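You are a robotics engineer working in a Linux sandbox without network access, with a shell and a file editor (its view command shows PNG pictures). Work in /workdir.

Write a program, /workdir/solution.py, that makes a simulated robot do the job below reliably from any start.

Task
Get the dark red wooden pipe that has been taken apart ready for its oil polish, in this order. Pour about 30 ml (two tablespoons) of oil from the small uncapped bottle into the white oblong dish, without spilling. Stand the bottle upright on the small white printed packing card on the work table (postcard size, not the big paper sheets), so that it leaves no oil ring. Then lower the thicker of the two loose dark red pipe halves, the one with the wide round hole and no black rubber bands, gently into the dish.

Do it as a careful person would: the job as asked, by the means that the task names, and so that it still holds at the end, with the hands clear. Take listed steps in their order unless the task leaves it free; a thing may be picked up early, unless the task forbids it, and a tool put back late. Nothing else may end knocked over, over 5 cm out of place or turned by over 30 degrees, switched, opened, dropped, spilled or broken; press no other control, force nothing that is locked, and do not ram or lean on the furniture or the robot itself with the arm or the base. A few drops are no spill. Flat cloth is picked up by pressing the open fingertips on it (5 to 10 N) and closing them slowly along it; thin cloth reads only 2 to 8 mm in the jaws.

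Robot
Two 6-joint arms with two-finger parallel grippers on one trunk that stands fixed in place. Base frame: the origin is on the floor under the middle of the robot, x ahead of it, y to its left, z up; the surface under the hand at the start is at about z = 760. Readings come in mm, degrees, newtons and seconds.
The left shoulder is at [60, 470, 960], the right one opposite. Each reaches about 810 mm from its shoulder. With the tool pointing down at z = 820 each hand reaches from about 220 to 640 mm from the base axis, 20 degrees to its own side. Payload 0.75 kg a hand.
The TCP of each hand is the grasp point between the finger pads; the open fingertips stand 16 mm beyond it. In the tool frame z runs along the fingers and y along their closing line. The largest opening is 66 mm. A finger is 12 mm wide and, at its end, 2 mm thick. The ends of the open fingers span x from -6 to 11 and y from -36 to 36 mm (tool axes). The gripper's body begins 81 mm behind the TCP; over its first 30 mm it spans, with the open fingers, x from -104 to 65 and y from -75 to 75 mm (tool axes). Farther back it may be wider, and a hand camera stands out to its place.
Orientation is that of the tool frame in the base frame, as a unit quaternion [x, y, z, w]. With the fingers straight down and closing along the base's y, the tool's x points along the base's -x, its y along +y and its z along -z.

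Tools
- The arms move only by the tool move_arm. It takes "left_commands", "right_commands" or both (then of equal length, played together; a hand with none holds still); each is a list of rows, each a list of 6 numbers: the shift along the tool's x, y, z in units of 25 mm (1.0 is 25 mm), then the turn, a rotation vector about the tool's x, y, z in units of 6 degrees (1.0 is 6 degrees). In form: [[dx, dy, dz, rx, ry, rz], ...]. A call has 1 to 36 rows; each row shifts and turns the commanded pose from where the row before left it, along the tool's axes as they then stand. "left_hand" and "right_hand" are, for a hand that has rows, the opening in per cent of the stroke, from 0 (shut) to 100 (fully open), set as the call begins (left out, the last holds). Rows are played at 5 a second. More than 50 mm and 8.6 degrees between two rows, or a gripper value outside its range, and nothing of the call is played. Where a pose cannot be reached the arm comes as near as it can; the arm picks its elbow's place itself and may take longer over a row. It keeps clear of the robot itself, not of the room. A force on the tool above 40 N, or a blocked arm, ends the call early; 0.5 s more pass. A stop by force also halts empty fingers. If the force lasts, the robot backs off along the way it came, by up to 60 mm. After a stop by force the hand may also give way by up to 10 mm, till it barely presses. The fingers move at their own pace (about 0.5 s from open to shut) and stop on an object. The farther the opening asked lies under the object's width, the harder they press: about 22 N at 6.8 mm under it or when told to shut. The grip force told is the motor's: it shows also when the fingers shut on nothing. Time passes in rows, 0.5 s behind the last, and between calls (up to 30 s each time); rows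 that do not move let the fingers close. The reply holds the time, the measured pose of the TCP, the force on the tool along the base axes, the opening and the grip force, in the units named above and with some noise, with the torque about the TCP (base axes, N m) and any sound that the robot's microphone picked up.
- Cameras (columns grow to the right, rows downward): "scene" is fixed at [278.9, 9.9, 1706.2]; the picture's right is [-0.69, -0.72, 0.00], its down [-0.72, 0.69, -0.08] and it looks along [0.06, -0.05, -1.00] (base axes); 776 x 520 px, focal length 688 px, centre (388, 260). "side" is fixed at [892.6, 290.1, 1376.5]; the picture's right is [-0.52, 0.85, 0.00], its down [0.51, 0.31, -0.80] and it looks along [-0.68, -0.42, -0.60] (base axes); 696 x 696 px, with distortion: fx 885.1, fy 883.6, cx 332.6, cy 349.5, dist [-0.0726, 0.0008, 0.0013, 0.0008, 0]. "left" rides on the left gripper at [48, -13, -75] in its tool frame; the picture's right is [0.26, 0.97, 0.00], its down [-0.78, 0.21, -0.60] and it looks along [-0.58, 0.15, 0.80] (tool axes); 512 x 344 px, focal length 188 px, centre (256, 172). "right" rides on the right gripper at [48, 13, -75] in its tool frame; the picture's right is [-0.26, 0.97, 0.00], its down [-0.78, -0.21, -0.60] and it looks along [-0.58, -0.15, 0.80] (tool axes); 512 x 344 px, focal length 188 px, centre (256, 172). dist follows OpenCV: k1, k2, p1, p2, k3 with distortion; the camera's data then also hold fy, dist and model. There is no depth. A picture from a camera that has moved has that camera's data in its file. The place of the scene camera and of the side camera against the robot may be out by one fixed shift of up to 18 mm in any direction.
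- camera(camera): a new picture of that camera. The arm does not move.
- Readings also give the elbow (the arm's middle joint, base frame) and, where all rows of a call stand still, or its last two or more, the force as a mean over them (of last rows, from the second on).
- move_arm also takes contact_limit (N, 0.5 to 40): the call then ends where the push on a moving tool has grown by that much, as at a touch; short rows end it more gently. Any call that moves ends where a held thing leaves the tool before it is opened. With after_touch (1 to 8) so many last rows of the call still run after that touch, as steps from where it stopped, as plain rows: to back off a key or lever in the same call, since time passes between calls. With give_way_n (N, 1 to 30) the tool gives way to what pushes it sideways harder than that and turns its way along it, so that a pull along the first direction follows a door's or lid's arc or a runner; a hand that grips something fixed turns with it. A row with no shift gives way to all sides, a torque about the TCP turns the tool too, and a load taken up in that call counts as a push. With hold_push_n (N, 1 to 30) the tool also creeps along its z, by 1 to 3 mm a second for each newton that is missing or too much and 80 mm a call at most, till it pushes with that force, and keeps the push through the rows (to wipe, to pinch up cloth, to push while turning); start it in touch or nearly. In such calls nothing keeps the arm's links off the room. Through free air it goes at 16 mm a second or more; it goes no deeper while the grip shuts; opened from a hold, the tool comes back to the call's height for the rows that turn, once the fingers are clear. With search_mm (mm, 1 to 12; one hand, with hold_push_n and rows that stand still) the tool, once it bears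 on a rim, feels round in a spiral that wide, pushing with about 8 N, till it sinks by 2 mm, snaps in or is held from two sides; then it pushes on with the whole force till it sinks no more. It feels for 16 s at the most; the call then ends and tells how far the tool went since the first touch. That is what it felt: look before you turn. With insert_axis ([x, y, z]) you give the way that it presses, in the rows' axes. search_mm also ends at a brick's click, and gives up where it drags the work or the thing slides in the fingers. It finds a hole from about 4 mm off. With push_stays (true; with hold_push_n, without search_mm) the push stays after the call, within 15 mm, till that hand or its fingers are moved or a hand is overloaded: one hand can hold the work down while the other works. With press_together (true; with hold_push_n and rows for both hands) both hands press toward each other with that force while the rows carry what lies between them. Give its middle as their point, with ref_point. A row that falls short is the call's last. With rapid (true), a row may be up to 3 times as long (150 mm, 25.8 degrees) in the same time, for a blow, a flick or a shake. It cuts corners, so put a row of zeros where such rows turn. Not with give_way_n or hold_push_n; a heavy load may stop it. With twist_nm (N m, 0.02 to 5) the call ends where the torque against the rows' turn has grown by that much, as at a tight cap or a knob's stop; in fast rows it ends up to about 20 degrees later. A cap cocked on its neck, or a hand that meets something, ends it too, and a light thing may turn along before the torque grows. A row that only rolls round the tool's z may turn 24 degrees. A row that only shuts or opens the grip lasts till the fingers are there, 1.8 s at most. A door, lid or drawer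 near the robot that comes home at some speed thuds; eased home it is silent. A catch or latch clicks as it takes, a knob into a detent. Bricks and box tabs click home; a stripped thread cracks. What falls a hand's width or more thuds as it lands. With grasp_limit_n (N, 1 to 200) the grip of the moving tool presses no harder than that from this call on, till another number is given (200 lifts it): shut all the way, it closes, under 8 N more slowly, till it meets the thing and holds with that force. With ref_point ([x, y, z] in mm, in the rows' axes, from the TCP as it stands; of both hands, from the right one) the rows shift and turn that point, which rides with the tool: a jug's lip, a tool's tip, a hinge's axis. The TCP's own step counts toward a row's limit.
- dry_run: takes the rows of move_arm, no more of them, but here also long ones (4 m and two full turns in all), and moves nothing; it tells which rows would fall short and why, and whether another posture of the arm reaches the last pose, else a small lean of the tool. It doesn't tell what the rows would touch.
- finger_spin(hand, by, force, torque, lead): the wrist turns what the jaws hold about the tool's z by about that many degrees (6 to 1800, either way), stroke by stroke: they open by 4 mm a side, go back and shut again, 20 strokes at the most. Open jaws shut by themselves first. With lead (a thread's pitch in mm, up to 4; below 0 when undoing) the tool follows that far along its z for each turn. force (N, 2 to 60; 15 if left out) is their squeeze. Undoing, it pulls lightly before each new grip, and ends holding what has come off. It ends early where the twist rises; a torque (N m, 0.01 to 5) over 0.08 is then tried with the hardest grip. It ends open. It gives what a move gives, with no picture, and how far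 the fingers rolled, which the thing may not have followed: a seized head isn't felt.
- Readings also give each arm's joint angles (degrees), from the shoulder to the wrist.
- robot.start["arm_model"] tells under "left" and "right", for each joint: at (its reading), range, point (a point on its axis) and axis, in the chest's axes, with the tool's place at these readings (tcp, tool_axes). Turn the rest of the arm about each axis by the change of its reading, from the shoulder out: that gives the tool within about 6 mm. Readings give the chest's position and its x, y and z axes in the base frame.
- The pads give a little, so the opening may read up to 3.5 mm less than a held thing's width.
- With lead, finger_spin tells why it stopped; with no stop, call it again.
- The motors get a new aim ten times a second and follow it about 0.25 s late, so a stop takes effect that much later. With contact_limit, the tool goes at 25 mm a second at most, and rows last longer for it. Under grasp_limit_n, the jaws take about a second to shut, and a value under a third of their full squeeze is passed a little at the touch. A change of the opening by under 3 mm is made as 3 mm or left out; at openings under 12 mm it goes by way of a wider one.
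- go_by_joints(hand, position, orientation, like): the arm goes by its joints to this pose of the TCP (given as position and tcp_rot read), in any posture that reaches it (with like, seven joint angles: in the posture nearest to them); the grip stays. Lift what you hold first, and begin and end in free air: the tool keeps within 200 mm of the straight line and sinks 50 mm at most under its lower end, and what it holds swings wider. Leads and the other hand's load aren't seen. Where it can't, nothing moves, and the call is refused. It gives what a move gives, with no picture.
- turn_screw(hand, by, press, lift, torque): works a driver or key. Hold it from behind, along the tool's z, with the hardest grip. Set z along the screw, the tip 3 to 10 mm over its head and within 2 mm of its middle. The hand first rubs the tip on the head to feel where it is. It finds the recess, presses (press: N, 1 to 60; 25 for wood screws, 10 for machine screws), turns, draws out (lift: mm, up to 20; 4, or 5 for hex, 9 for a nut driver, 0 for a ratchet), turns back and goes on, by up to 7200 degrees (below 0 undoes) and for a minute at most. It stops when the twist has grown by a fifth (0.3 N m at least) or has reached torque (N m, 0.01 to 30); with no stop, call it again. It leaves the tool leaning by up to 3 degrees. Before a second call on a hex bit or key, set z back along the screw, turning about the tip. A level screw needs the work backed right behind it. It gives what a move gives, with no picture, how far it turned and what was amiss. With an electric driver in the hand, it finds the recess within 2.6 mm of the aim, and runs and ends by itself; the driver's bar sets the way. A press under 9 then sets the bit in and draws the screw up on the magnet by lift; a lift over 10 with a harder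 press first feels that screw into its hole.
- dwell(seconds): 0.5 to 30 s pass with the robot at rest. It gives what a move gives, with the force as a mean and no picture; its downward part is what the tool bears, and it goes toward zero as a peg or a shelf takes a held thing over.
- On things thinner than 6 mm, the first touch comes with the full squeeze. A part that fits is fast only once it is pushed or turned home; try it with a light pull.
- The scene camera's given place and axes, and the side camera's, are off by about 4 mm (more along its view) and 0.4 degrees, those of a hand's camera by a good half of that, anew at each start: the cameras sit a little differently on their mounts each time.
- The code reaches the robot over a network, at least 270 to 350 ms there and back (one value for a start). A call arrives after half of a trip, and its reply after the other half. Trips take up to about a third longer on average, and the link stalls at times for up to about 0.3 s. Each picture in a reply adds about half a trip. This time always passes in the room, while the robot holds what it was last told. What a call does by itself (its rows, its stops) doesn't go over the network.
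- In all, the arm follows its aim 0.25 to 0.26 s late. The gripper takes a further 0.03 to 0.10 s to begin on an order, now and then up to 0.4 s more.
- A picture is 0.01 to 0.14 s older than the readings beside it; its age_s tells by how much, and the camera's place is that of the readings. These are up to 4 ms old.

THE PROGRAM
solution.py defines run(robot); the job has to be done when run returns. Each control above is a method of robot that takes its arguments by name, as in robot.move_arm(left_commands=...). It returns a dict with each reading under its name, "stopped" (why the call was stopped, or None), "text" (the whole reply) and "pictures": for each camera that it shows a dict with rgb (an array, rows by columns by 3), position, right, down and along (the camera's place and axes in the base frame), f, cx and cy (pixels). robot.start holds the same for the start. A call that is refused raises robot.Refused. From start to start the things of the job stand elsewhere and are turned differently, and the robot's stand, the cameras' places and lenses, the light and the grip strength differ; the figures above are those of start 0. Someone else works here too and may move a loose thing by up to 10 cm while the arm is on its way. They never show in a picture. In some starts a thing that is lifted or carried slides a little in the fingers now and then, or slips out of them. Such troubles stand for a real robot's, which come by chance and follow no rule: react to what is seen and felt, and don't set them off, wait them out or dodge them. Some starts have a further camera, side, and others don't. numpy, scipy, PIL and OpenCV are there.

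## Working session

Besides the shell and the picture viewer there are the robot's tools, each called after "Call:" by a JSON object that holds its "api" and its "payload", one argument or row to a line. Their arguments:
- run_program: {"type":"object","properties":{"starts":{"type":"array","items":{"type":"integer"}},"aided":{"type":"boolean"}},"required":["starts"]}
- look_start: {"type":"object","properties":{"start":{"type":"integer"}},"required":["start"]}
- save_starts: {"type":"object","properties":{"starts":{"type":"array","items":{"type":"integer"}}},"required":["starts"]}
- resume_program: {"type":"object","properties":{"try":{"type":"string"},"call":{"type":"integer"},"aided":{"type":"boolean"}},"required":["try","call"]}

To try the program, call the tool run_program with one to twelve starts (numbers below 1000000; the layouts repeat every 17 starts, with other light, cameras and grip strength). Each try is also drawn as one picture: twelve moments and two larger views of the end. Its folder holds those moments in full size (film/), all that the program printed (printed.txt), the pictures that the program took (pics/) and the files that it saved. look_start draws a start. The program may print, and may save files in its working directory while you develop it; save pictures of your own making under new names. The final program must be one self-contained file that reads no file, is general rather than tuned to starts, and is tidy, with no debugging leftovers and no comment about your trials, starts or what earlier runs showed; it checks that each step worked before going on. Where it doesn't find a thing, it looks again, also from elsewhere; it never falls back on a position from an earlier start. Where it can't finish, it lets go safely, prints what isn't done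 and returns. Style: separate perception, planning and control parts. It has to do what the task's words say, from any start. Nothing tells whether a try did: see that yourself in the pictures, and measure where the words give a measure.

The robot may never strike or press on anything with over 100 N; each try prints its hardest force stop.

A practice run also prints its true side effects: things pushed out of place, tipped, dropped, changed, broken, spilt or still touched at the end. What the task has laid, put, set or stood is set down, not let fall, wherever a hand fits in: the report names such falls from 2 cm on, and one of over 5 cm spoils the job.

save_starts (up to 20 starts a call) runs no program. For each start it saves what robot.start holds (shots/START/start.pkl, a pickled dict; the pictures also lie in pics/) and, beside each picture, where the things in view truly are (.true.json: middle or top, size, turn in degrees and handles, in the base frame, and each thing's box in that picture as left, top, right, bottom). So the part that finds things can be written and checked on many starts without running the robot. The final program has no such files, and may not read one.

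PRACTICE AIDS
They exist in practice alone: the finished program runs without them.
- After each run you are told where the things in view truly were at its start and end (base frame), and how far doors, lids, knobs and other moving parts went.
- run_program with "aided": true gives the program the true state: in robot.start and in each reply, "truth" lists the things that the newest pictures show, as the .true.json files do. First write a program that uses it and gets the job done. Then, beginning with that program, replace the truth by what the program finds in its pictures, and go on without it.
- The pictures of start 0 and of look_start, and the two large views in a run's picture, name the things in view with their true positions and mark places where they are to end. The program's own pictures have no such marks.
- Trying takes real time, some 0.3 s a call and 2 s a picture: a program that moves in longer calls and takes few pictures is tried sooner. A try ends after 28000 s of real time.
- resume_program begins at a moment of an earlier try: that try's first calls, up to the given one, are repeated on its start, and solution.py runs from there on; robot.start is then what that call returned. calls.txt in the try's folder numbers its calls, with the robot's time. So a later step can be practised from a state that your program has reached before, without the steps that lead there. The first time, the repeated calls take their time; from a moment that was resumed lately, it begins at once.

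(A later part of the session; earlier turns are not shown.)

Call:
{"api": "run_program", "payload": {
  "starts": [357,358,359,360,361,362,363,364,365,366,367,368]
}}

```text
start 357: the program ran to its end; ended at 341 s after 170 calls; force stops 0; side effects: none; picture: runs/030_start357/film.png
truly, at the start (base frame, mm): bottle of mineral oil middle [369.0, -146.0, 821.0], turned -111.0 degrees; oblong dish middle [494.0, 74.0, 768.0], turned 97.0 degrees; packing card middle [477.0, -131.0, 761.0], turned -72.0 degrees; padauk pipe bowl middle [360.0, 40.0, 777.0], turned -90.0 degrees; padauk pipe stem middle [468.0, 106.0, 775.0], turned -90.0 degrees; blue polishing cloth middle [445.0, 46.0, 772.0], its own corners [[476.0, 28.0, 767.0], [462.0, 75.0, 770.0], [417.0, 62.0, 764.0], [427.0, 15.0, 767.0]], 95% lying open; pat of beeswax middle [497.0, 157.0, 768.0], turned 59.0 degrees; lid middle [540.0, -300.0, 767.0], turned -90.0 degrees; bloodwood pipe stem middle [679.0, 187.0, 794.0], turned -27.0 degrees; rubber ring middle [680.0, 170.0, 785.0]; bloodwood pipe bowl middle [679.0, 187.0, 778.0], turned -27.0 degrees
truly, at the end (base frame, mm): bottle of mineral oil middle [478.0, -131.0, 823.0], turned -118.0 degrees; oblong dish middle [493.0, 75.0, 768.0], turned 97.0 degrees; packing card middle [477.0, -131.0, 761.0], turned -72.0 degrees; padauk pipe bowl middle [506.0, 8.0, 782.0], turned -39.0 degrees; lid middle [540.0, -300.0, 767.0], turned -90.0 degrees; pat of beeswax middle [497.0, 157.0, 768.0], turned 59.0 degrees; padauk pipe stem middle [467.0, 107.0, 775.0], turned -90.0 degrees
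Trying again, as the bottle slid in the fingers.
The dish holds about 29 ml of oil.
The job is done.

start 358: the program ran to its end; ended at 283 s after 146 calls; force stops 0; side effects: none; picture: runs/030_start358/film.png
truly, at the start (base frame, mm): bottle of mineral oil middle [348.0, -78.0, 821.0], turned -72.0 degrees; oblong dish middle [402.0, 112.0, 768.0], turned -90.0 degrees; packing card middle [455.0, -76.0, 761.0], turned 2.0 degrees; padauk pipe bowl middle [310.0, 90.0, 777.0], turned -90.0 degrees; blue polishing cloth middle [454.0, 134.0, 772.0], its own corners [[425.0, 155.0, 767.0], [434.0, 107.0, 770.0], [480.0, 115.0, 764.0], [475.0, 163.0, 767.0]], 93% lying open; pat of beeswax middle [389.0, 30.0, 768.0], turned -128.0 degrees; padauk pipe stem middle [424.0, 77.0, 775.0], turned 83.0 degrees; lid middle [490.0, -250.0, 767.0], turned -90.0 degrees; bloodwood pipe stem middle [629.0, 237.0, 794.0], turned -27.0 degrees; rubber ring middle [630.0, 220.0, 785.0]; bloodwood pipe bowl middle [629.0, 237.0, 778.0], turned -27.0 degrees; walnut pipe stem middle [691.0, 213.0, 795.0], turned -35.0 degrees; rubber ring middle [690.0, 197.0, 785.0]; walnut pipe bowl middle [691.0, 213.0, 779.0], turned -35.0 degrees; order list middle [706.0, 268.0, 761.0], its own corners [[560.0, 367.0, 760.0], [574.0, 152.0, 761.0], [852.0, 169.0, 760.0], [838.0, 385.0, 760.0]], 100% lying open; paper towel middle [665.0, 35.0, 760.0], its own corners [[525.0, 285.0, 761.0], [525.0, -215.0, 762.0], [805.0, -215.0, 763.0], [805.0, 285.0, 760.0]], 100% lying open
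truly, at the end (base frame, mm): bottle of mineral oil middle [457.0, -76.0, 823.0], turned -81.0 degrees; oblong dish middle [402.0, 112.0, 768.0], turned -90.0 degrees; packing card middle [455.0, -76.0, 761.0], turned 2.0 degrees; padauk pipe bowl middle [402.0, 179.0, 782.0], turned 150.0 degrees; lid middle [490.0, -250.0, 767.0], turned -90.0 degrees; blue polishing cloth middle [454.0, 134.0, 771.0], its own corners [[425.0, 155.0, 766.0], [435.0, 107.0, 766.0], [478.0, 115.0, 764.0], [474.0, 163.0, 767.0]], 90% lying open; bloodwood pipe stem middle [629.0, 237.0, 794.0], turned -27.0 degrees; padauk pipe stem middle [424.0, 77.0, 775.0], turned 83.0 degrees; bloodwood pipe bowl middle [629.0, 237.0, 778.0], turned -27.0 degrees; rubber ring middle [630.0, 220.0, 785.0]; bar of buffing compound middle [670.0, -390.0, 771.0], turned -76.0 degrees
The dish holds about 31 ml of oil.
The job is done.

start 359: the program ran to its end; ended at 276 s after 146 calls; force stops 0; side effects: none; picture: runs/030_start359/film.png
truly, at the start (base frame, mm): bottle of mineral oil middle [396.0, -61.0, 821.0], turned 159.0 degrees; oblong dish middle [435.0, 110.0, 768.0], turned -90.0 degrees; packing card middle [479.0, -111.0, 761.0], turned -84.0 degrees; padauk pipe bowl middle [303.0, 154.0, 777.0], turned 161.0 degrees; pat of beeswax middle [422.0, 28.0, 768.0], turned -127.0 degrees; padauk pipe stem middle [457.0, 75.0, 775.0], turned 84.0 degrees; lid middle [490.0, -250.0, 767.0], turned -90.0 degrees; blue polishing cloth middle [487.0, 132.0, 772.0], its own corners [[458.0, 153.0, 767.0], [467.0, 105.0, 770.0], [513.0, 113.0, 764.0], [508.0, 161.0, 767.0]], 94% lying open; paper towel middle [665.0, 35.0, 760.0], its own corners [[525.0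, 285.0, 761.0], [525.0, -215.0, 762.0], [805.0, -215.0, 763.0], [805.0, 285.0, 760.0]], 100% lying open; bloodwood pipe stem middle [629.0, 237.0, 794.0], turned -27.0 degrees; rubber ring middle [709.0, -14.0, 762.0]; lid middle [685.0, -275.0, 780.0], turned -78.0 degrees; tin of paste wax middle [685.0, -275.0, 770.0], turned -78.0 degrees
truly, at the end (base frame, mm): bottle of mineral oil middle [479.0, -111.0, 823.0], turned 150.0 degrees; oblong dish middle [435.0, 110.0, 768.0], turned -90.0 degrees; packing card middle [479.0, -111.0, 761.0], turned -84.0 degrees; padauk pipe bowl middle [431.0, 174.0, 782.0], turned 133.0 degrees; lid middle [490.0, -250.0, 767.0], turned -90.0 degrees; blue polishing cloth middle [487.0, 132.0, 771.0], its own corners [[458.0, 153.0, 766.0], [468.0, 105.0, 766.0], [511.0, 113.0, 764.0], [507.0, 161.0, 767.0]], 91% lying open; bloodwood pipe stem middle [629.0, 237.0, 794.0], turned -27.0 degrees; rubber ring middle [643.0, 246.0, 785.0]; bloodwood pipe bowl middle [629.0, 237.0, 778.0], turned -27.0 degrees; padauk pipe stem middle [457.0, 75.0, 775.0], turned 84.0 degrees; bar of buffing compound middle [670.0, -390.0, 771.0], turned -76.0 degrees
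The dish holds about 30 ml of oil.
The job is done.

start 360: the program ran to its end; ended at 299 s after 146 calls; force stops 0; side effects: none; picture: runs/030_start360/film.png
truly, at the start (base frame, mm): bottle of mineral oil middle [395.0, -150.0, 821.0], turned -90.0 degrees; oblong dish middle [485.0, 60.0, 768.0], turned -90.0 degrees; packing card middle [515.0, -160.0, 761.0], turned -90.0 degrees; padauk pipe bowl middle [360.0, 40.0, 777.0], turned -90.0 degrees; pat of beeswax middle [472.0, -22.0, 768.0], turned -127.0 degrees; padauk pipe stem middle [507.0, 25.0, 775.0], turned 84.0 degrees; blue polishing cloth middle [537.0, 82.0, 772.0], its own corners [[508.0, 103.0, 767.0], [517.0, 55.0, 770.0], [563.0, 63.0, 764.0], [558.0, 111.0, 767.0]], 94% lying open; lid middle [540.0, -300.0, 767.0], turned -90.0 degrees; bloodwood pipe stem middle [679.0, 187.0, 794.0], turned -27.0 degrees; rubber ring middle [680.0, 170.0, 785.0]; bloodwood pipe bowl middle [679.0, 187.0, 778.0], turned -27.0 degrees
truly, at the end (base frame, mm): bottle of mineral oil middle [518.0, -158.0, 823.0], turned -100.0 degrees; oblong dish middle [485.0, 60.0, 768.0], turned -90.0 degrees; packing card middle [515.0, -160.0, 761.0], turned -90.0 degrees; padauk pipe bowl middle [476.0, 124.0, 782.0], turned 165.0 degrees; lid middle [540.0, -300.0, 767.0], turned -90.0 degrees
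The dish holds about 31 ml of oil.
The job is done.

start 361: the program ran to its end; ended at 301 s after 142 calls; force stops 0; side effects: none; picture: runs/030_start361/film.png
truly, at the start (base frame, mm): bottle of mineral oil middle [295.0, -150.0, 821.0], turned -90.0 degrees; oblong dish middle [385.0, 60.0, 768.0], turned -90.0 degrees; packing card middle [415.0, -160.0, 761.0], turned -90.0 degrees; padauk pipe bowl middle [260.0, 40.0, 777.0], turned -90.0 degrees; blue polishing cloth middle [437.0, 82.0, 772.0], its own corners [[408.0, 103.0, 767.0], [417.0, 55.0, 770.0], [463.0, 63.0, 764.0], [458.0, 111.0, 767.0]], 94% lying open; padauk pipe stem middle [407.0, 25.0, 775.0], turned 84.0 degrees; pat of beeswax middle [372.0, -22.0, 768.0], turned -127.0 degrees; lid middle [440.0, -300.0, 767.0], turned -90.0 degrees; bloodwood pipe stem middle [579.0, 187.0, 794.0], turned -27.0 degrees; bloodwood pipe bowl middle [579.0, 187.0, 778.0], turned -27.0 degrees; walnut pipe stem middle [641.0, 163.0, 795.0], turned -35.0 degrees; rubber ring middle [640.0, 147.0, 785.0]; lid middle [635.0, -325.0, 780.0], turned -78.0 degrees; walnut pipe bowl middle [641.0, 163.0, 779.0], turned -35.0 degrees; paper towel middle [615.0, -15.0, 760.0], its own corners [[475.0, 235.0, 761.0], [475.0, -265.0, 762.0], [755.0, -265.0, 763.0], [755.0, 235.0, 760.0]], 100% lying open; tin of paste wax middle [635.0, -325.0, 770.0], turned -78.0 degrees
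truly, at the end (base frame, mm): bottle of mineral oil middle [419.0, -162.0, 823.0], turned -139.0 degrees; oblong dish middle [385.0, 60.0, 768.0], turned -90.0 degrees; packing card middle [415.0, -160.0, 761.0], turned -90.0 degrees; padauk pipe bowl middle [384.0, 123.0, 782.0], turned 150.0 degrees; lid middle [440.0, -300.0, 767.0], turned -90.0 degrees; bar of buffing compound middle [620.0, -440.0, 771.0], turned -76.0 degrees; bloodwood pipe stem middle [579.0, 187.0, 794.0], turned -27.0 degrees; lid middle [635.0, -325.0, 780.0], turned -78.0 degrees; bloodwood pipe bowl middle [579.0, 187.0, 778.0], turned -27.0 degrees; rubber ring middle [580.0, 170.0, 785.0]; tin of paste wax middle [635.0, -325.0, 770.0], turned -78.0 degrees; oak pipe stem middle [665.0, 425.0, 776.0], turned 7.0 degrees; left eye shield of the buffer middle [752.0, -450.0, 954.0], turned to -0.0 degrees (shut 0.0, open 95.0); blue polishing cloth middle [437.0, 82.0, 771.0], its own corners [[408.0, 103.0, 766.0], [418.0, 55.0, 766.0], [461.0, 63.0, 763.0], [457.0, 111.0, 767.0]], 91% lying open; oak pipe bowl middle [677.0, 475.0, 782.0], turned 3.0 degrees; yellow rag middle [601.0, -586.0, 762.0], its own corners [[531.0, -533.0, 762.0], [546.0, -654.0, 761.0], [667.0, -635.0, 765.0], [648.0, -517.0, 763.0]], 95% lying open
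truly, parts that move: left eye shield of the buffer turns from 0 (shut) to 95 (open) degrees: -0 at the start, -0 to -0 on the way, -0 at the end
The dish holds about 30 ml of oil.
The job is done.

start 362: the program ran to its end; ended at 287 s after 139 calls; force stops 0; side effects: none; picture: runs/030_start362/film.png
truly, at the start (base frame, mm): bottle of mineral oil middle [345.0, -150.0, 821.0], turned -90.0 degrees; oblong dish middle [435.0, 60.0, 768.0], turned -90.0 degrees; packing card middle [465.0, -160.0, 761.0], turned -90.0 degrees; padauk pipe bowl middle [310.0, 40.0, 777.0], turned -90.0 degrees; lid middle [490.0, -300.0, 767.0], turned -90.0 degrees; pat of beeswax middle [422.0, -22.0, 768.0], turned -127.0 degrees; blue polishing cloth middle [487.0, 82.0, 772.0], its own corners [[458.0, 103.0, 767.0], [467.0, 55.0, 770.0], [513.0, 63.0, 764.0], [508.0, 111.0, 767.0]], 94% lying open; padauk pipe stem middle [457.0, 25.0, 775.0], turned 84.0 degrees; bloodwood pipe stem middle [629.0, 187.0, 794.0], turned -27.0 degrees; rubber ring middle [630.0, 170.0, 785.0]; bloodwood pipe bowl middle [629.0, 187.0, 778.0], turned -27.0 degrees; lid middle [685.0, -325.0, 780.0], turned -78.0 degrees; tin of paste wax middle [685.0, -325.0, 770.0], turned -78.0 degrees; paper towel middle [665.0, -15.0, 760.0], its own corners [[525.0, 235.0, 761.0], [525.0, -265.0, 762.0], [805.0, -265.0, 763.0], [805.0, 235.0, 760.0]], 100% lying open; walnut pipe stem middle [691.0, 163.0, 795.0], turned -35.0 degrees; rubber ring middle [709.0, -64.0, 762.0]
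truly, at the end (base frame, mm): bottle of mineral oil middle [469.0, -160.0, 823.0], turned -113.0 degrees; oblong dish middle [435.0, 60.0, 768.0], turned -90.0 degrees; packing card middle [465.0, -160.0, 761.0], turned -90.0 degrees; padauk pipe bowl middle [429.0, 129.0, 782.0], turned 150.0 degrees; lid middle [490.0, -300.0, 767.0], turned -90.0 degrees; bar of buffing compound middle [670.0, -440.0, 771.0], turned -76.0 degrees; bloodwood pipe stem middle [629.0, 187.0, 794.0], turned -27.0 degrees; lid middle [685.0, -325.0, 780.0], turned -78.0 degrees
The dish holds about 30 ml of oil.
The job is done.

start 363: the program ran to its end; ended at 304 s after 151 calls; force stops 0; side effects: none; picture: runs/030_start363/film.png
truly, at the start (base frame, mm): bottle of mineral oil middle [295.0, -150.0, 821.0], turned -90.0 degrees; oblong dish middle [385.0, 60.0, 768.0], turned -90.0 degrees; packing card middle [415.0, -160.0, 761.0], turned -90.0 degrees; padauk pipe bowl middle [260.0, 40.0, 777.0], turned -90.0 degrees; blue polishing cloth middle [437.0, 82.0, 772.0], its own corners [[408.0, 103.0, 767.0], [417.0, 55.0, 770.0], [463.0, 63.0, 764.0], [458.0, 111.0, 767.0]], 94% lying open; padauk pipe stem middle [407.0, 26.0, 775.0], turned 84.0 degrees; pat of beeswax middle [372.0, -22.0, 768.0], turned -127.0 degrees; bloodwood pipe stem middle [579.0, 187.0, 794.0], turned -27.0 degrees; bloodwood pipe bowl middle [579.0, 187.0, 778.0], turned -27.0 degrees; walnut pipe stem middle [641.0, 163.0, 795.0], turned -35.0 degrees; rubber ring middle [640.0, 147.0, 785.0]; walnut pipe bowl middle [641.0, 163.0, 779.0], turned -35.0 degrees; lid middle [440.0, -300.0, 767.0], turned -90.0 degrees; paper towel middle [615.0, -15.0,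 760.0], its own corners [[475.0, 235.0, 761.0], [475.0, -265.0, 762.0], [755.0, -265.0, 763.0], [755.0, 235.0, 760.0]], 100% lying open; order list middle [656.0, 218.0, 761.0], its own corners [[510.0, 317.0, 760.0], [524.0, 102.0, 761.0], [802.0, 120.0, 760.0], [788.0, 335.0, 760.0]], 100% lying open; maple pipe stem middle [686.0, 145.0, 794.0], turned -28.0 degrees
truly, at the end (base frame, mm): bottle of mineral oil middle [419.0, -159.0, 823.0], turned -139.0 degrees; oblong dish middle [385.0, 60.0, 768.0], turned -90.0 degrees; packing card middle [415.0, -160.0, 761.0], turned -90.0 degrees; padauk pipe bowl middle [383.0, 125.0, 782.0], turned 150.0 degrees; lid middle [440.0, -300.0, 767.0], turned -90.0 degrees; bar of buffing compound middle [620.0, -440.0, 771.0], turned -76.0 degrees; bloodwood pipe stem middle [579.0, 187.0, 794.0], turned -27.0 degrees; lid middle [635.0, -325.0, 780.0], turned -78.0 degrees; bloodwood pipe bowl middle [579.0, 187.0, 778.0], turned -27.0 degrees; tin of paste wax middle [635.0, -325.0, 770.0], turned -78.0 degrees; oak pipe stem middle [665.0, 425.0, 776.0], turned 7.0 degrees; blue polishing cloth middle [437.0, 82.0, 771.0], its own corners [[408.0, 103.0, 766.0], [418.0, 55.0, 766.0], [461.0, 63.0, 763.0], [457.0, 111.0, 767.0]], 91% lying open; left eye shield of the buffer middle [752.0, -450.0, 954.0], turned to -0.0 degrees (shut 0.0, open 95.0); yellow rag middle [601.0, -586.0, 762.0], its own corners [[531.0, -532.0, 762.0], [546.0, -654.0, 761.0], [667.0, -635.0, 765.0], [649.0, -517.0, 763.0]], 95% lying open
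truly, parts that move: left eye shield of the buffer turns from 0 (shut) to 95 (open) degrees: -0 at the start, -0 to -0 on the way, -0 at the end
The dish holds about 32 ml of oil.
The job is done.

start 364: the program ran to its end; ended at 292 s after 139 calls; force stops 0; side effects: none; picture: runs/030_start364/film.png
truly, at the start (base frame, mm): bottle of mineral oil middle [384.0, -52.0, 821.0], turned 130.0 degrees; oblong dish middle [485.0, 60.0, 768.0], turned -90.0 degrees; packing card middle [482.0, -154.0, 761.0], turned -17.0 degrees; padauk pipe bowl middle [358.0, 128.0, 777.0], turned 108.0 degrees; pat of beeswax middle [472.0, -22.0, 768.0], turned -127.0 degrees; padauk pipe stem middle [507.0, 26.0, 775.0], turned 84.0 degrees; blue polishing cloth middle [537.0, 82.0, 772.0], its own corners [[508.0, 103.0, 767.0], [517.0, 55.0, 770.0], [563.0, 63.0, 764.0], [558.0, 111.0, 767.0]], 94% lying open; lid middle [540.0, -300.0, 767.0], turned -90.0 degrees; bloodwood pipe stem middle [679.0, 187.0, 794.0], turned -27.0 degrees; rubber ring middle [680.0, 170.0, 785.0]; bloodwood pipe bowl middle [679.0, 187.0, 778.0], turned -27.0 degrees
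truly, at the end (base frame, mm): bottle of mineral oil middle [484.0, -154.0, 823.0], turned 115.0 degrees; oblong dish middle [485.0, 60.0, 768.0], turned -90.0 degrees; packing card middle [482.0, -154.0, 761.0], turned -17.0 degrees; padauk pipe bowl middle [483.0, 117.0, 782.0], turned -105.0 degrees; lid middle [540.0, -300.0, 767.0], turned -90.0 degrees
The dish holds about 29 ml of oil.
The job is done.

start 365: the program ran to its end; ended at 338 s after 164 calls; force stops 0; side effects: none; picture: runs/030_start365/film.png
truly, at the start (base frame, mm): bottle of mineral oil middle [295.0, -100.0, 821.0], turned -90.0 degrees; oblong dish middle [385.0, 110.0, 768.0], turned -90.0 degrees; packing card middle [415.0, -110.0, 761.0], turned -90.0 degrees; padauk pipe bowl middle [260.0, 90.0, 777.0], turned -90.0 degrees; blue polishing cloth middle [437.0, 132.0, 772.0], its own corners [[408.0, 153.0, 767.0], [417.0, 105.0, 770.0], [463.0, 113.0, 764.0], [458.0, 161.0, 767.0]], 94% lying open; padauk pipe stem middle [407.0, 75.0, 775.0], turned 84.0 degrees; pat of beeswax middle [372.0, 28.0, 768.0], turned -127.0 degrees; bloodwood pipe stem middle [579.0, 237.0, 794.0], turned -27.0 degrees; rubber ring middle [580.0, 220.0, 785.0]; bloodwood pipe bowl middle [579.0, 237.0, 778.0], turned -27.0 degrees; walnut pipe stem middle [641.0, 213.0, 795.0], turned -35.0 degrees; lid middle [440.0, -250.0, 767.0], turned -90.0 degrees; walnut pipe bowl middle [641.0, 213.0, 779.0], turned -35.0 degrees; order list middle [656.0, 268.0, 761.0], its own corners [[510.0, 367.0, 760.0], [524.0, 152.0, 761.0], [802.0, 169.0, 760.0], [788.0, 385.0, 760.0]], 100% lying open; maple pipe stem middle [686.0, 194.0, 794.0], turned -28.0 degrees; maple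 pipe bowl middle [686.0, 194.0, 778.0], turned -28.0 degrees
truly, at the end (base frame, mm): bottle of mineral oil middle [418.0, -110.0, 823.0], turned -145.0 degrees; oblong dish middle [385.0, 110.0, 768.0], turned -90.0 degrees; packing card middle [415.0, -110.0, 761.0], turned -90.0 degrees; padauk pipe bowl middle [383.0, 171.0, 782.0], turned 120.0 degrees; lid middle [440.0, -250.0, 767.0], turned -90.0 degrees; bloodwood pipe stem middle [579.0, 237.0, 794.0], turned -27.0 degrees; blue polishing cloth middle [437.0, 132.0, 771.0], its own corners [[408.0, 153.0, 766.0], [418.0, 105.0, 766.0], [461.0, 113.0, 763.0], [457.0, 161.0, 767.0]], 91% lying open; bloodwood pipe bowl middle [579.0, 237.0, 778.0], turned -27.0 degrees; rubber ring middle [580.0, 220.0, 785.0]; bar of buffing compound middle [620.0, -390.0, 771.0], turned -76.0 degrees; yellow rag middle [601.0, -536.0, 762.0], its own corners [[531.0, -483.0, 762.0], [546.0, -604.0, 761.0], [667.0, -585.0, 765.0], [648.0, -467.0, 763.0]], 95% lying open; lid middle [635.0, -275.0, 780.0], turned -78.0 degrees; left eye shield of the buffer middle [752.0, -400.0, 954.0], turned to -0.0 degrees (shut 0.0, open 95.0); padauk pipe stem middle [407.0, 75.0, 775.0], turned 84.0 degrees; tin of paste wax middle [635.0, -275.0, 770.0], turned -78.0 degrees; walnut pipe stem middle [641.0, 213.0, 795.0], turned -35.0 degrees
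truly, parts that move: left eye shield of the buffer turns from 0 (shut) to 95 (open) degrees: -0 at the start, -0 to -0 on the way, -0 at the end
Trying again, as the bottle slipped out of the fingers.
The dish holds about 30 ml of oil.
The job is done.

start 366: the program ran to its end; ended at 291 s after 149 calls; force stops 0; side effects: none; picture: runs/030_start366/film.png
truly, at the start (base frame, mm): bottle of mineral oil middle [390.0, -193.0, 821.0], turned -19.0 degrees; oblong dish middle [418.0, 43.0, 768.0], turned 102.0 degrees; packing card middle [465.0, -160.0, 761.0], turned -90.0 degrees; padauk pipe bowl middle [310.0, 40.0, 777.0], turned -90.0 degrees; padauk pipe stem middle [389.0, 72.0, 775.0], turned -84.0 degrees; pat of beeswax middle [413.0, 125.0, 768.0], turned 65.0 degrees; blue polishing cloth middle [372.0, 10.0, 772.0], its own corners [[405.0, -4.0, 767.0], [386.0, 41.0, 770.0], [343.0, 24.0, 764.0], [357.0, -23.0, 767.0]], 94% lying open; bloodwood pipe stem middle [629.0, 187.0, 794.0], turned -27.0 degrees; rubber ring middle [630.0, 170.0, 785.0]; bloodwood pipe bowl middle [629.0, 187.0, 778.0], turned -27.0 degrees; lid middle [490.0, -300.0, 767.0], turned -90.0 degrees; rubber ring middle [643.0, 196.0, 785.0]; walnut pipe stem middle [691.0, 163.0, 795.0], turned -35.0 degrees; walnut pipe bowl middle [691.0, 163.0, 779.0], turned -35.0 degrees
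truly, at the end (base frame, mm): bottle of mineral oil middle [464.0, -160.0, 823.0], turned -21.0 degrees; oblong dish middle [418.0, 43.0, 768.0], turned 102.0 degrees; packing card middle [465.0, -160.0, 761.0], turned -90.0 degrees; padauk pipe bowl middle [437.0, -21.0, 782.0], turned -48.0 degrees; lid middle [490.0, -300.0, 767.0], turned -90.0 degrees; pat of beeswax middle [413.0, 126.0, 768.0], turned 65.0 degrees; padauk pipe stem middle [389.0, 72.0, 775.0], turned -84.0 degrees; bar of buffing compound middle [670.0, -440.0, 771.0], turned -76.0 degrees; bloodwood pipe stem middle [629.0, 187.0, 794.0], turned -27.0 degrees; lid middle [685.0, -325.0, 780.0], turned -78.0 degrees
The dish holds about 30 ml of oil.
The job is done.

start 367: the program ran to its end; ended at 283 s after 144 calls; force stops 0; side effects: none; picture: runs/030_start367/film.png
truly, at the start (base frame, mm): bottle of mineral oil middle [379.0, -66.0, 821.0], turned -38.0 degrees; oblong dish middle [449.0, 112.0, 768.0], turned 92.0 degrees; packing card middle [465.0, -110.0, 761.0], turned -90.0 degrees; padauk pipe bowl middle [310.0, 90.0, 777.0], turned -90.0 degrees; padauk pipe stem middle [426.0, 145.0, 775.0], turned -94.0 degrees; pat of beeswax middle [458.0, 194.0, 768.0], turned 55.0 degrees; blue polishing cloth middle [398.0, 87.0, 772.0], its own corners [[428.0, 68.0, 767.0], [417.0, 115.0, 770.0], [372.0, 106.0, 764.0], [378.0, 58.0, 767.0]], 93% lying open; lid middle [490.0, -250.0, 767.0], turned -90.0 degrees; bloodwood pipe stem middle [629.0, 237.0, 794.0], turned -27.0 degrees; bloodwood pipe bowl middle [629.0, 237.0, 778.0], turned -27.0 degrees; walnut pipe stem middle [691.0, 213.0, 795.0], turned -35.0 degrees; paper towel middle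 [665.0, 35.0, 760.0], its own corners [[525.0, 285.0, 761.0], [525.0, -215.0, 762.0], [805.0, -215.0, 763.0], [805.0, 285.0, 760.0]], 100% lying open; walnut pipe bowl middle [691.0, 213.0, 779.0], turned -35.0 degrees; lid middle [685.0, -275.0, 780.0], turned -78.0 degrees; rubber ring middle [709.0, -14.0, 762.0]; order list middle [706.0, 268.0, 761.0], its own corners [[560.0, 367.0, 760.0], [574.0, 152.0, 761.0], [852.0, 170.0, 760.0], [838.0, 385.0, 760.0]], 100% lying open
truly, at the end (base frame, mm): bottle of mineral oil middle [467.0, -111.0, 823.0], turned -48.0 degrees; oblong dish middle [449.0, 112.0, 768.0], turned 92.0 degrees; packing card middle [465.0, -110.0, 761.0], turned -90.0 degrees; padauk pipe bowl middle [464.0, 76.0, 782.0], turned 2.0 degrees; lid middle [490.0, -250.0, 767.0], turned -90.0 degrees; pat of beeswax middle [458.0, 194.0, 768.0], turned 55.0 degrees; padauk pipe stem middle [426.0, 145.0, 775.0], turned -94.0 degrees; blue polishing cloth middle [398.0, 87.0, 771.0], its own corners [[428.0, 68.0, 766.0], [416.0, 115.0, 766.0], [373.0, 105.0, 763.0], [380.0, 58.0, 767.0]], 90% lying open; bloodwood pipe bowl middle [629.0, 237.0, 778.0], turned -27.0 degrees; bar of buffing compound middle [670.0, -390.0, 771.0], turned -76.0 degrees
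The dish holds about 30 ml of oil.
The job is done.

start 368: the program ran to its end; ended at 444 s after 254 calls; force stops 0; side effects: oil bottle is still touched; picture: runs/030_start368/film.png
truly, at the start (base frame, mm): bottle of mineral oil middle [285.0, -69.0, 821.0], turned -159.0 degrees; oblong dish middle [403.0, 95.0, 768.0], turned 86.0 degrees; packing card middle [399.0, -117.0, 761.0], turned -5.0 degrees; padauk pipe bowl middle [260.0, 40.0, 777.0], turned -90.0 degrees; padauk pipe stem middle [384.0, 131.0, 775.0], turned -100.0 degrees; pat of beeswax middle [421.0, 176.0, 768.0], turned 49.0 degrees; blue polishing cloth middle [349.0, 76.0, 772.0], its own corners [[377.0, 53.0, 767.0], [372.0, 102.0, 770.0], [325.0, 97.0, 764.0], [327.0, 49.0, 767.0]], 94% lying open; lid middle [440.0, -300.0, 767.0], turned -90.0 degrees; bloodwood pipe stem middle [579.0, 187.0, 794.0], turned -27.0 degrees; bloodwood pipe bowl middle [579.0, 187.0, 778.0], turned -27.0 degrees; rubber ring middle [593.0, 196.0, 785.0]; walnut pipe stem middle [641.0, 163.0, 795.0], turned -35.0 degrees; paper towel middle [615.0, -15.0, 760.0], its own corners [[475.0, 235.0, 761.0], [475.0, -265.0, 762.0], [755.0, -265.0, 763.0], [755.0, 235.0, 760.0]], 100% lying open; walnut pipe bowl middle [641.0, 163.0, 779.0], turned -35.0 degrees; rubber ring middle [656.0, 170.0, 785.0]; rubber ring middle [659.0, -64.0, 762.0]
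truly, at the end (base frame, mm): bottle of mineral oil middle [408.0, -110.0, 896.0], turned 142.0 degrees; oblong dish middle [403.0, 95.0, 768.0], turned 86.0 degrees; packing card middle [399.0, -117.0, 761.0], turned -5.0 degrees; padauk pipe bowl middle [260.0, 40.0, 777.0], turned -90.0 degrees; blue polishing cloth middle [350.0, 76.0, 772.0], its own corners [[377.0, 53.0, 766.0], [371.0, 102.0, 766.0], [326.0, 97.0, 765.0], [328.0, 49.0, 768.0]], 91% lying open; lid middle [440.0, -300.0, 767.0], turned -90.0 degrees; paper towel middle [615.0, -15.0, 760.0], its own corners [[475.0, 235.0, 761.0], [475.0, -265.0, 762.0], [755.0, -265.0, 763.0], [755.0, 235.0, 760.0]], 100% lying open; padauk pipe stem middle [384.0, 131.0, 775.0], turned -100.0 degrees; rubber ring middle [659.0, -64.0, 762.0]; rubber ring middle [682.0, -79.0, 762.0]; pat of beeswax middle [421.0, 176.0, 768.0], turned 49.0 degrees; rubber ring middle [580.0, 170.0, 785.0]; lid middle [635.0, -325.0, 780.0], turned -78.0 degrees; tin of paste wax middle [635.0, -325.0, 770.0], turned -78.0 degrees; bloodwood pipe stem middle [579.0, 187.0, 794.0], turned -27.0 degrees; rubber ring middle [640.0, 147.0, 785.0]
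The dish holds about 30 ml of oil.
Trying again, as the bottle does not come to stand at the height it should.
Trying again, as the bottle does not come to stand at the height it should.
Trying again, as the bottle does not come to stand at the height it should.
Trying again, as the bottle does not come to stand at the height it should.
Trying again, as the bottle does not come to stand at the height it should.
Trying again, as the bottle does not come to stand at the height it should.
Trying again, as the bottle does not come to stand at the height it should.
Stopped, as the bottle does not come to stand at the height it should. Not done: stand the bottle on the card; lower the pipe bowl into the dish.
The hands could not be cleared away, as the bottle does not come to stand at the height it should.
```

```bash
cd /workdir && grep -v "^oil\|^roll\|^amounts\|^watch" runs/030_start368/dbg.txt | cut -c1-200 > /tmp/l.txt; grep -n "bottle_grip\|^pour\|grip:" /tmp/l.txt; sed -n '/^bottle_grip/,/^pour/p' /tmp/l.txt | tail -14;  awk '/^pour/{n++} n>=1' /tmp/l.txt | grep -v "scene dish\|left dish" | sed -n 1,75p
```

```text
19:bottle_grip: right pitch 30 gap 31 [2.5s]
30:grip: right 0 w=43.7 g=22.7
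36:pour: [-61.  -4.   4.] side -1 pitch 28 h 88 view [331.5 162.7 893.8] [10.3s]
follow: 3 r t=64.5 p=[ 291.9 -112.1   87.7] lack=[-1.2 -1.2 -1.9] 0.3d q=[ 37.  23. 129. -78. -50.  32.] F=[-7.8, -8.2, 5.6] w=66.0
observe: #24 scene bottle+[286.3 -72.9] bowl+[261.6  36.5] dish+[405.6  91.8] card+[ 401.2 -121.5] z=760.3
observe: #25 right bottle+[286.2 -72.7] bowl. dish. card. off=[ 0.4 -0.2  0.4 -2.3  0.7  1.7] z=760.3
follow: 2 r t=68.9 p=[288.1 -80.7  60.7] lack=[-1.   0.2 -1.5] 0.1d q=[ 41.  30. 125. -71. -48.  28.] F=[-6.6, -8.0, 6.9] w=66.0
observe: #27 scene bottle+[286.2 -72.8] bowl+[261.5  36.6] dish+[405.5  91.9] card+[ 401.  -121.4] z=760.3
observe: #28 right bottle+[286.3 -72.6] bowl. dish. card. off=[ 0.4 -0.3  0.4 -2.3  0.9  1.6] z=760.2
nudge: r t=72.7 p=[285.5 -69.4  51.7] lack=[ 0.5 -0.6 -1. ] 0.2d q=[ 43.  32. 124. -69. -48.  27.] F=[-6.8, -8.9, 7.8] w=66.0
grip: right 0 w=43.7 g=22.7
follow: #31 bottle True slide=[23.9 -0.3 20.1] [  0.4 -10.5  -1.1] [3.0s]
observe: #31 right bowl. dish. card. off=[ 0.4 -0.3  0.4 -2.2  0.8  1.6] z=760.4
follow: 3 r t=81.3 p=[284.5 -68.  101.8] lack=[ 0.8 -1.  -0.5] 0.4d q=[ 43.  23. 124. -77. -46.  38.] F=[-1.7, -2.1, -11.0] w=43.7
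follow: #33 bottle True slide=[ 0.1  0.4 -0.1] [-0.  -0.1  0. ] [2.7s]
observe: #33 right bowl. dish. card. off=[ 0.4 -0.3  0.4 -2.2  0.7  1.5] z=760.4
pour: [-61.  -4.   4.] side -1 pitch 28 h 88 view [331.5 162.7 893.8] [10.3s]
pour: [-61.  -4.   4.] side -1 pitch 28 h 88 view [331.5 162.7 893.8] [10.3s]
follow: 1 l t=98.5 p=[331.3 164.5 134.6] lack=[ 0.2 -1.8 -0.7] 0.4d q=[ 49.   2. 130.  -1.  14.  46.] F=[2.2, -0.2, 6.7] w=66.0
observe: #35 left bowl. dish+[405.7  91.8] card+[ 401.2 -121.5] off=[-2.3 -0.4  0.7  5.5 -0.6  0.8] z=760.3
follow: 2 r t=109.2 p=[408.2  31.7 138.8] lack=[-0.2  2.   3.7] 0.2d q=[55. 31. 91. -0.  9.  1.] F=[-11.3, -14.4, 0.6] w=41.9
follow: #39 bottle True slide=[-0.8  0.1  3.4] [-1.  -5.1  1. ]
observe: #39 right bowl. dish. card. off=[ 0.4 -0.3  0.4 -2.2  0.7  1.5] z=760.3
observe: #40 scene bowl+[261.7  36.5] dish. card. z=760.3
follow: #41 bottle True slide=[-1.1  0.2  3.5] [-1.  -5.1  1.1]
observe: #41 right bowl. dish. card. off=[ 0.4 -0.3  0.4 -2.2  0.7  1.5] z=760.3
observe: #42 left bowl. dish+[405.7  91.7] card+[ 401.2 -121.6] off=[-2.3 -0.4  0.7  5.5 -0.6  0.8] z=760.3
follow: 5 r t=124.5 p=[441.4  33.6 107.7] lack=[0.6 0.6 2.7] 0.7d q=[ 53.  38.  93.   1. -12. -91.] F=[3.8, 2.9, 4.5] w=41.9
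follow: #45 bottle True slide=[0.1 0.1 3. ] [ 0.9 -7.8 -0.5] [1.7s]
observe: #45 right bowl. dish. card. off=[ 0.4 -0.3  0.4 -2.2  0.7  1.5] z=760.3
nudge: r t=128.2 p=[441.8  35.9 108.5] lack=[-0.9  1.4  1.8] 0.3d q=[ 53.  38.  93.  -1. -13. -87.] F=[-9.8, -12.5, 3.9] w=41.9 tilt=70.2
nudge: r t=131.0 p=[441.9  38.3 108.3] lack=[-0.6 -0.4 -0.6] 0.4d q=[ 53.  38.  93.  -0. -13. -90.] F=[-8.1, -12.8, 4.5] w=41.9 tilt=71.8
nudge: r t=133.7 p=[441.7  38.8 106.4] lack=[-0.2 -0.3 -1.3] 0.3d q=[ 53.  39.  93.   0. -13. -94.] F=[-6.5, -8.0, 4.5] w=41.9 tilt=74.0
nudge: r t=136.2 p=[440.9  39.2 101.7] lack=[ 0.8 -0.   0.7] 0.5d q=[ 53.  39.  92.  -0. -13. -97.] F=[-8.7, -12.3, 4.2] w=41.9 tilt=76.0
nudge: r t=139.0 p=[441.3  39.8  98.3] lack=[0.5 0.1 1.3] 0.4d q=[  53.   40.   92.   -1.  -14. -100.] F=[-8.9, -12.4, 5.2] w=41.9 tilt=77.8
nudge: r t=141.6 p=[442.4  39.8  96.2] lack=[-0.4  0.9  0.5] 0.4d q=[  53.   40.   92.    1.  -14. -104.] F=[-8.6, -13.0, 4.6] w=41.9 tilt=79.7
nudge: r t=144.2 p=[442.2  41.4  94.8] lack=[-0.3  0.1 -0.9] 0.4d q=[  53.   40.   92.   -0.  -15. -108.] F=[-8.7, -13.2, 5.4] w=41.9 tilt=82.3
follow: 4 r t=166.4 p=[408.2  30.3 141.9] lack=[-1.6  1.7  2.9] 0.6d q=[55. 32. 84.  0. 23.  3.] F=[-11.2, -16.2, -0.3] w=40.6
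follow: #87 bottle True slide=[0.7 0.2 1.5] [ 0.3 -4.9  0.1]
observe: #87 right bowl. dish+[405.6  91.7] card. off=[ 0.4 -0.3  0.4 -2.2  0.7  1.3] z=760.3
follow: 5 l t=174.9 p=[290.8 208.2 230.6] lack=[ 1.9 -0.5  2. ] 0.2d q=[ 49. -19. 130.  -1.  35.  47.] F=[3.6, -2.4, -8.2] w=66.0
follow: 1 l t=178.0 p=[338.4 399.5 300.3] lack=[1.6 0.  0. ] 0.6d q=[ 14. -14. 105.   0.  89.  -0.] F=[-11.2, 1.7, -7.3] w=66.0
follow: 1 r t=181.8 p=[ 402.6 -119.9  135. ] lack=[0.9 0.5 0.9] 0.7d q=[ 46.  13. 118.   1.   4.   1.] F=[11.3, 11.7, -5.0] w=40.6
follow: 1 r t=183.9 p=[ 402.4 -120.2  135.1] lack=[1.  0.8 0.8] 0.7d q=[ 46.  13. 119.   1.   4.   1.] F=[9.9, 11.0, -5.6] w=40.6
observe: #93 scene bowl+[261.7  36.5] dish+[405.6  91.7] card+[ 401.1 -121.6] z=760.3
follow: #94 bottle True slide=[0.3 0.3 2. ] [ 0.3 -3.9 -0. ]
observe: #94 right bowl. dish+[405.5  91.7] card. off=[ 0.4 -0.2  0.2 -2.3  0.8  1.5] z=760.1
follow: #95 bottle True slide=[-0.2  0.4  2.5] [ 0.2 -3.5 -0.1]
observe: #95 right bowl. dish+[405.5  91.6] card. off=[ 0.4 -0.2  0.2 -2.3  0.9  1.5] z=760.0
nudge: r t=190.9 p=[ 401.2 -121.6  105.3] lack=[ 1.3  1.1 -1.6] 0.4d q=[ 46.  17. 121.  -2.  -5.   4.] F=[3.3, 2.0, 6.5] w=40.6 tilt=0.3
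follow: #97 bottle True slide=[-0.5  0.5  2.8] [ 0.1 -3.3 -0.2]
observe: #97 right bowl. dish+[405.1  91.9] card. off=[ 0.4 -0.3  0.1 -2.5  1.2  1.7] z=760.0
nudge: r t=194.5 p=[ 401.8 -121.8   96.6] lack=[0.2 0.6 0.9] 0.2d q=[ 46.  18. 122.   2.  -6.   1.] F=[2.5, 1.2, 5.8] w=40.6 tilt=0.2
nudge: r t=195.7 p=[ 401.5 -121.8   91.9] lack=[0.5 0.6 0.8] 0.2d q=[ 46.  19. 122.   1.  -7.   1.] F=[-1.3, -1.3, 6.1] w=40.6 tilt=0.2
nudge: r t=197.0 p=[ 401.  -120.6   88.7] lack=[ 1.  -0.7  0.7] 0.7d q=[ 46.  20. 122.  -2.  -8.   4.] F=[-1.4, 0.9, 5.0] w=40.6 tilt=0.1
nudge: r t=198.2 p=[ 402.3 -121.1   88.3] lack=[-0.3 -0.1 -2.1] 0.3d q=[ 46.  20. 122.   1.  -8.   2.] F=[-0.1, 1.5, 5.7] w=40.6 tilt=0.3
nudge: r t=199.4 p=[ 402.5 -121.    85.7] lack=[-0.5 -0.3  0.1] 0.3d q=[ 46.  20. 122.   1.  -9.   2.] F=[0.2, 1.9, 6.0] w=40.6 tilt=0.3
nudge: r t=200.7 p=[ 401.5 -121.9   83. ] lack=[0.5 0.7 0.2] 0.3d q=[ 46.  21. 122.   0.  -8.   2.] F=[-4.0, -1.9, 3.3] w=40.6 tilt=0.2
nudge: r t=201.9 p=[ 401.8 -121.2   79.2] lack=[ 0.2 -0.1  1.3] 0.1d q=[ 46.  21. 122.  -0.  -9.   3.] F=[-2.0, 1.3, 5.4] w=40.6 tilt=0.0
nudge: r t=203.1 p=[ 401.6 -121.4   76.3] lack=[0.4 0.2 0.4] 0.4d q=[ 46.  22. 122.   0. -10.   2.] F=[-0.9, -1.4, 4.4] w=40.6 tilt=0.4
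nudge: r t=204.6 p=[ 402.4 -121.7   75.4] lack=[-0.4  0.5 -1.6] 0.1d q=[ 46.  22. 122.   1. -10.   1.] F=[0.4, 0.7, 5.8] w=40.6 tilt=0.1
nudge: r t=205.8 p=[ 402.9 -121.3   72.2] lack=[-0.9  0.1  0.7] 0.3d q=[ 46.  23. 122.   1. -11.   1.] F=[1.1, -1.1, 5.9] w=40.6 tilt=0.3
nudge: r t=207.0 p=[ 402.8 -121.2   70.6] lack=[-0.8  0.  -0.9] 0.4d q=[ 46.  23. 122.   1. -11.   1.] F=[1.8, 0.5, 5.9] w=40.6 tilt=0.3
follow: 3 r t=209.5 p=[ 401.3 -121.8  134.4] lack=[0.7 0.6 1.4] 0.3d q=[ 46.  13. 120.   1.   1.   1.] F=[-1.5, -0.5, -11.2] w=40.3
observe: #110 scene bowl+[261.1  37. ] dish+[405.1  91.9] card+[ 400.4 -121.3] z=760.1
follow: 1 r t=211.8 p=[ 401.8 -121.5  135.6] lack=[-0.4  0.5  0.1] 0.4d q=[ 46.  13. 120.   1.   1.   1.] F=[-0.3, 1.0, -9.2] w=40.3
observe: #112 scene bowl+[261.1  36.9] dish+[405.1  91.9] card+[ 400.4 -121.3] z=760.1
follow: #113 bottle True slide=[ 4.2  1.3 -2.9] [ 0.3 -2.2 -0.3]
observe: #113 right bowl. dish+[405.1  91.9] card. off=[ 0.4 -0.3  0.2 -2.4  1.   1.7] z=760.0
follow: #114 bottle True slide=[ 4.   1.4 -3. ] [ 0.3 -2.4 -0.4]
observe: #114 right bowl. dish+[405.1  91.9] card. off=[ 0.4 -0.3  0.2 -2.4  1.   1.6] z=760.0
nudge: r t=218.7 p=[ 404.7 -117.6  103.1] lack=[ 2.8  1.5 -0.3] 0.5d q=[ 46.  18. 121.  -3.  -6.   5.] F=[2.0, 1.3, 5.4] w=40.3 tilt=0.3
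follow: #116 bottle True slide=[ 4.4  1.4 -2. ] [ 0.6 -5.2 -0.7]
observe: #116 right bowl. dish+[405.   91.9] card. off=[ 0.4 -0.3  0.3 -2.5  1.1  1.7] z=760.0
nudge: r t=222.9 p=[ 407.  -116.2   94.4] lack=[ 0.2 -0.3  0.4] 0.5d q=[ 46.  20. 119.  -2.  -3.   4.] F=[-10.2, -10.1, 1.4] w=40.3 tilt=0.4
nudge: r t=224.1 p=[ 406.6 -116.    91.8] lack=[ 0.6 -0.4  0.1] 0.5d q=[ 46.  20. 119.  -3.  -3.   6.] F=[-9.9, -8.5, 2.8] w=40.3 tilt=0.2
nudge: r t=225.4 p=[ 407.4 -115.    89.4] lack=[-0.1 -1.4 -0.1] 0.2d q=[ 46.  21. 119.  -3.  -4.   5.] F=[-7.4, -6.2, 3.3] w=40.3 tilt=0.2
nudge: r t=226.6 p=[ 409.1 -115.5   88.7] lack=[-1.8 -0.9 -1.8] 0.5d q=[ 45.  21. 119.  -2.  -4.   5.] F=[-3.5, -4.1, 4.3] w=40.3 tilt=0.5
nudge: r t=228.2 p=[ 406.5 -117.6   84.8] lack=[0.8 1.2 1.3] 0.4d q=[ 45.  21. 119.  -3.  -4.   6.] F=[0.3, 1.5, 3.5] w=40.3 tilt=0.3
nudge: r t=229.7 p=[ 406.5 -118.    80.8] lack=[0.7 1.6 1.5] 0.6d q=[ 45.  22. 119.  -2.  -5.   5.] F=[-0.3, -1.1, 4.3] w=40.3 tilt=0.3
nudge: r t=230.9 p=[ 406.4 -117.8   77.4] lack=[0.9 1.4 0.9] 0.5d q=[ 45.  22. 119.  -2.  -5.   5.] F=[-2.3, -2.2, 5.1] w=40.3 tilt=0.5
nudge: r t=232.3 p=[ 407.8 -115.8   75.6] lack=[-0.6 -0.6 -0.6] 0.7d q=[ 46.  23. 119.   0.  -7.   2.] F=[0.0, 0.9, 5.4] w=40.3 tilt=0.6
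nudge: r t=233.6 p=[ 406.3 -115.9   73.1] lack=[ 0.9 -0.5 -0.1] 0.3d q=[ 46.  23. 119.  -2.  -7.   5.] F=[-4.3, -1.2, 3.3] w=40.3 tilt=0.2
nudge: r t=234.8 p=[ 405.8 -116.7   69.2] lack=[1.5 0.3 1.4] 0.4d q=[ 46.  23. 119.  -2.  -7.   4.] F=[-5.1, -5.5, 4.4] w=40.3 tilt=0.4
follow: 3 r t=237.3 p=[ 407.  -117.9  133.2] lack=[0.2 1.6 2.4] 0.4d q=[ 46.  14. 117.  -4.   5.   6.] F=[-1.2, -2.9, -11.1] w=40.3
observe: #128 scene bowl+[261.  37.] dish+[405.   91.9] card+[ 400.3 -121.3] z=760.0
follow: 1 r t=239.7 p=[ 406.7 -116.5  134.2] lack=[ 0.5 -0.   1.3] 0.3d q=[ 46.  14. 117.   1.   5.   2.] F=[2.8, 3.5, -7.9] w=40.3
observe: #130 scene bowl+[261.1  37. ] dish+[405.   91.9] card+[ 400.3 -121.3] z=760.0
follow: #131 bottle True slide=[ 4.6  1.2 -3.3] [ 0.8 -4.8 -0.8]
observe: #131 right bowl. dish+[405.   91.9] card. off=[ 0.4 -0.3  0.3 -2.4  1.   1.8] z=759.9
follow: #132 bottle True slide=[-1.8  0.6  2.4] [ 0.6 -3.7 -0.9]
observe: #132 right bowl. dish+[405.1  91.9] card. off=[ 0.4 -0.3  0.3 -2.4  0.9  1.7] z=760.0
```

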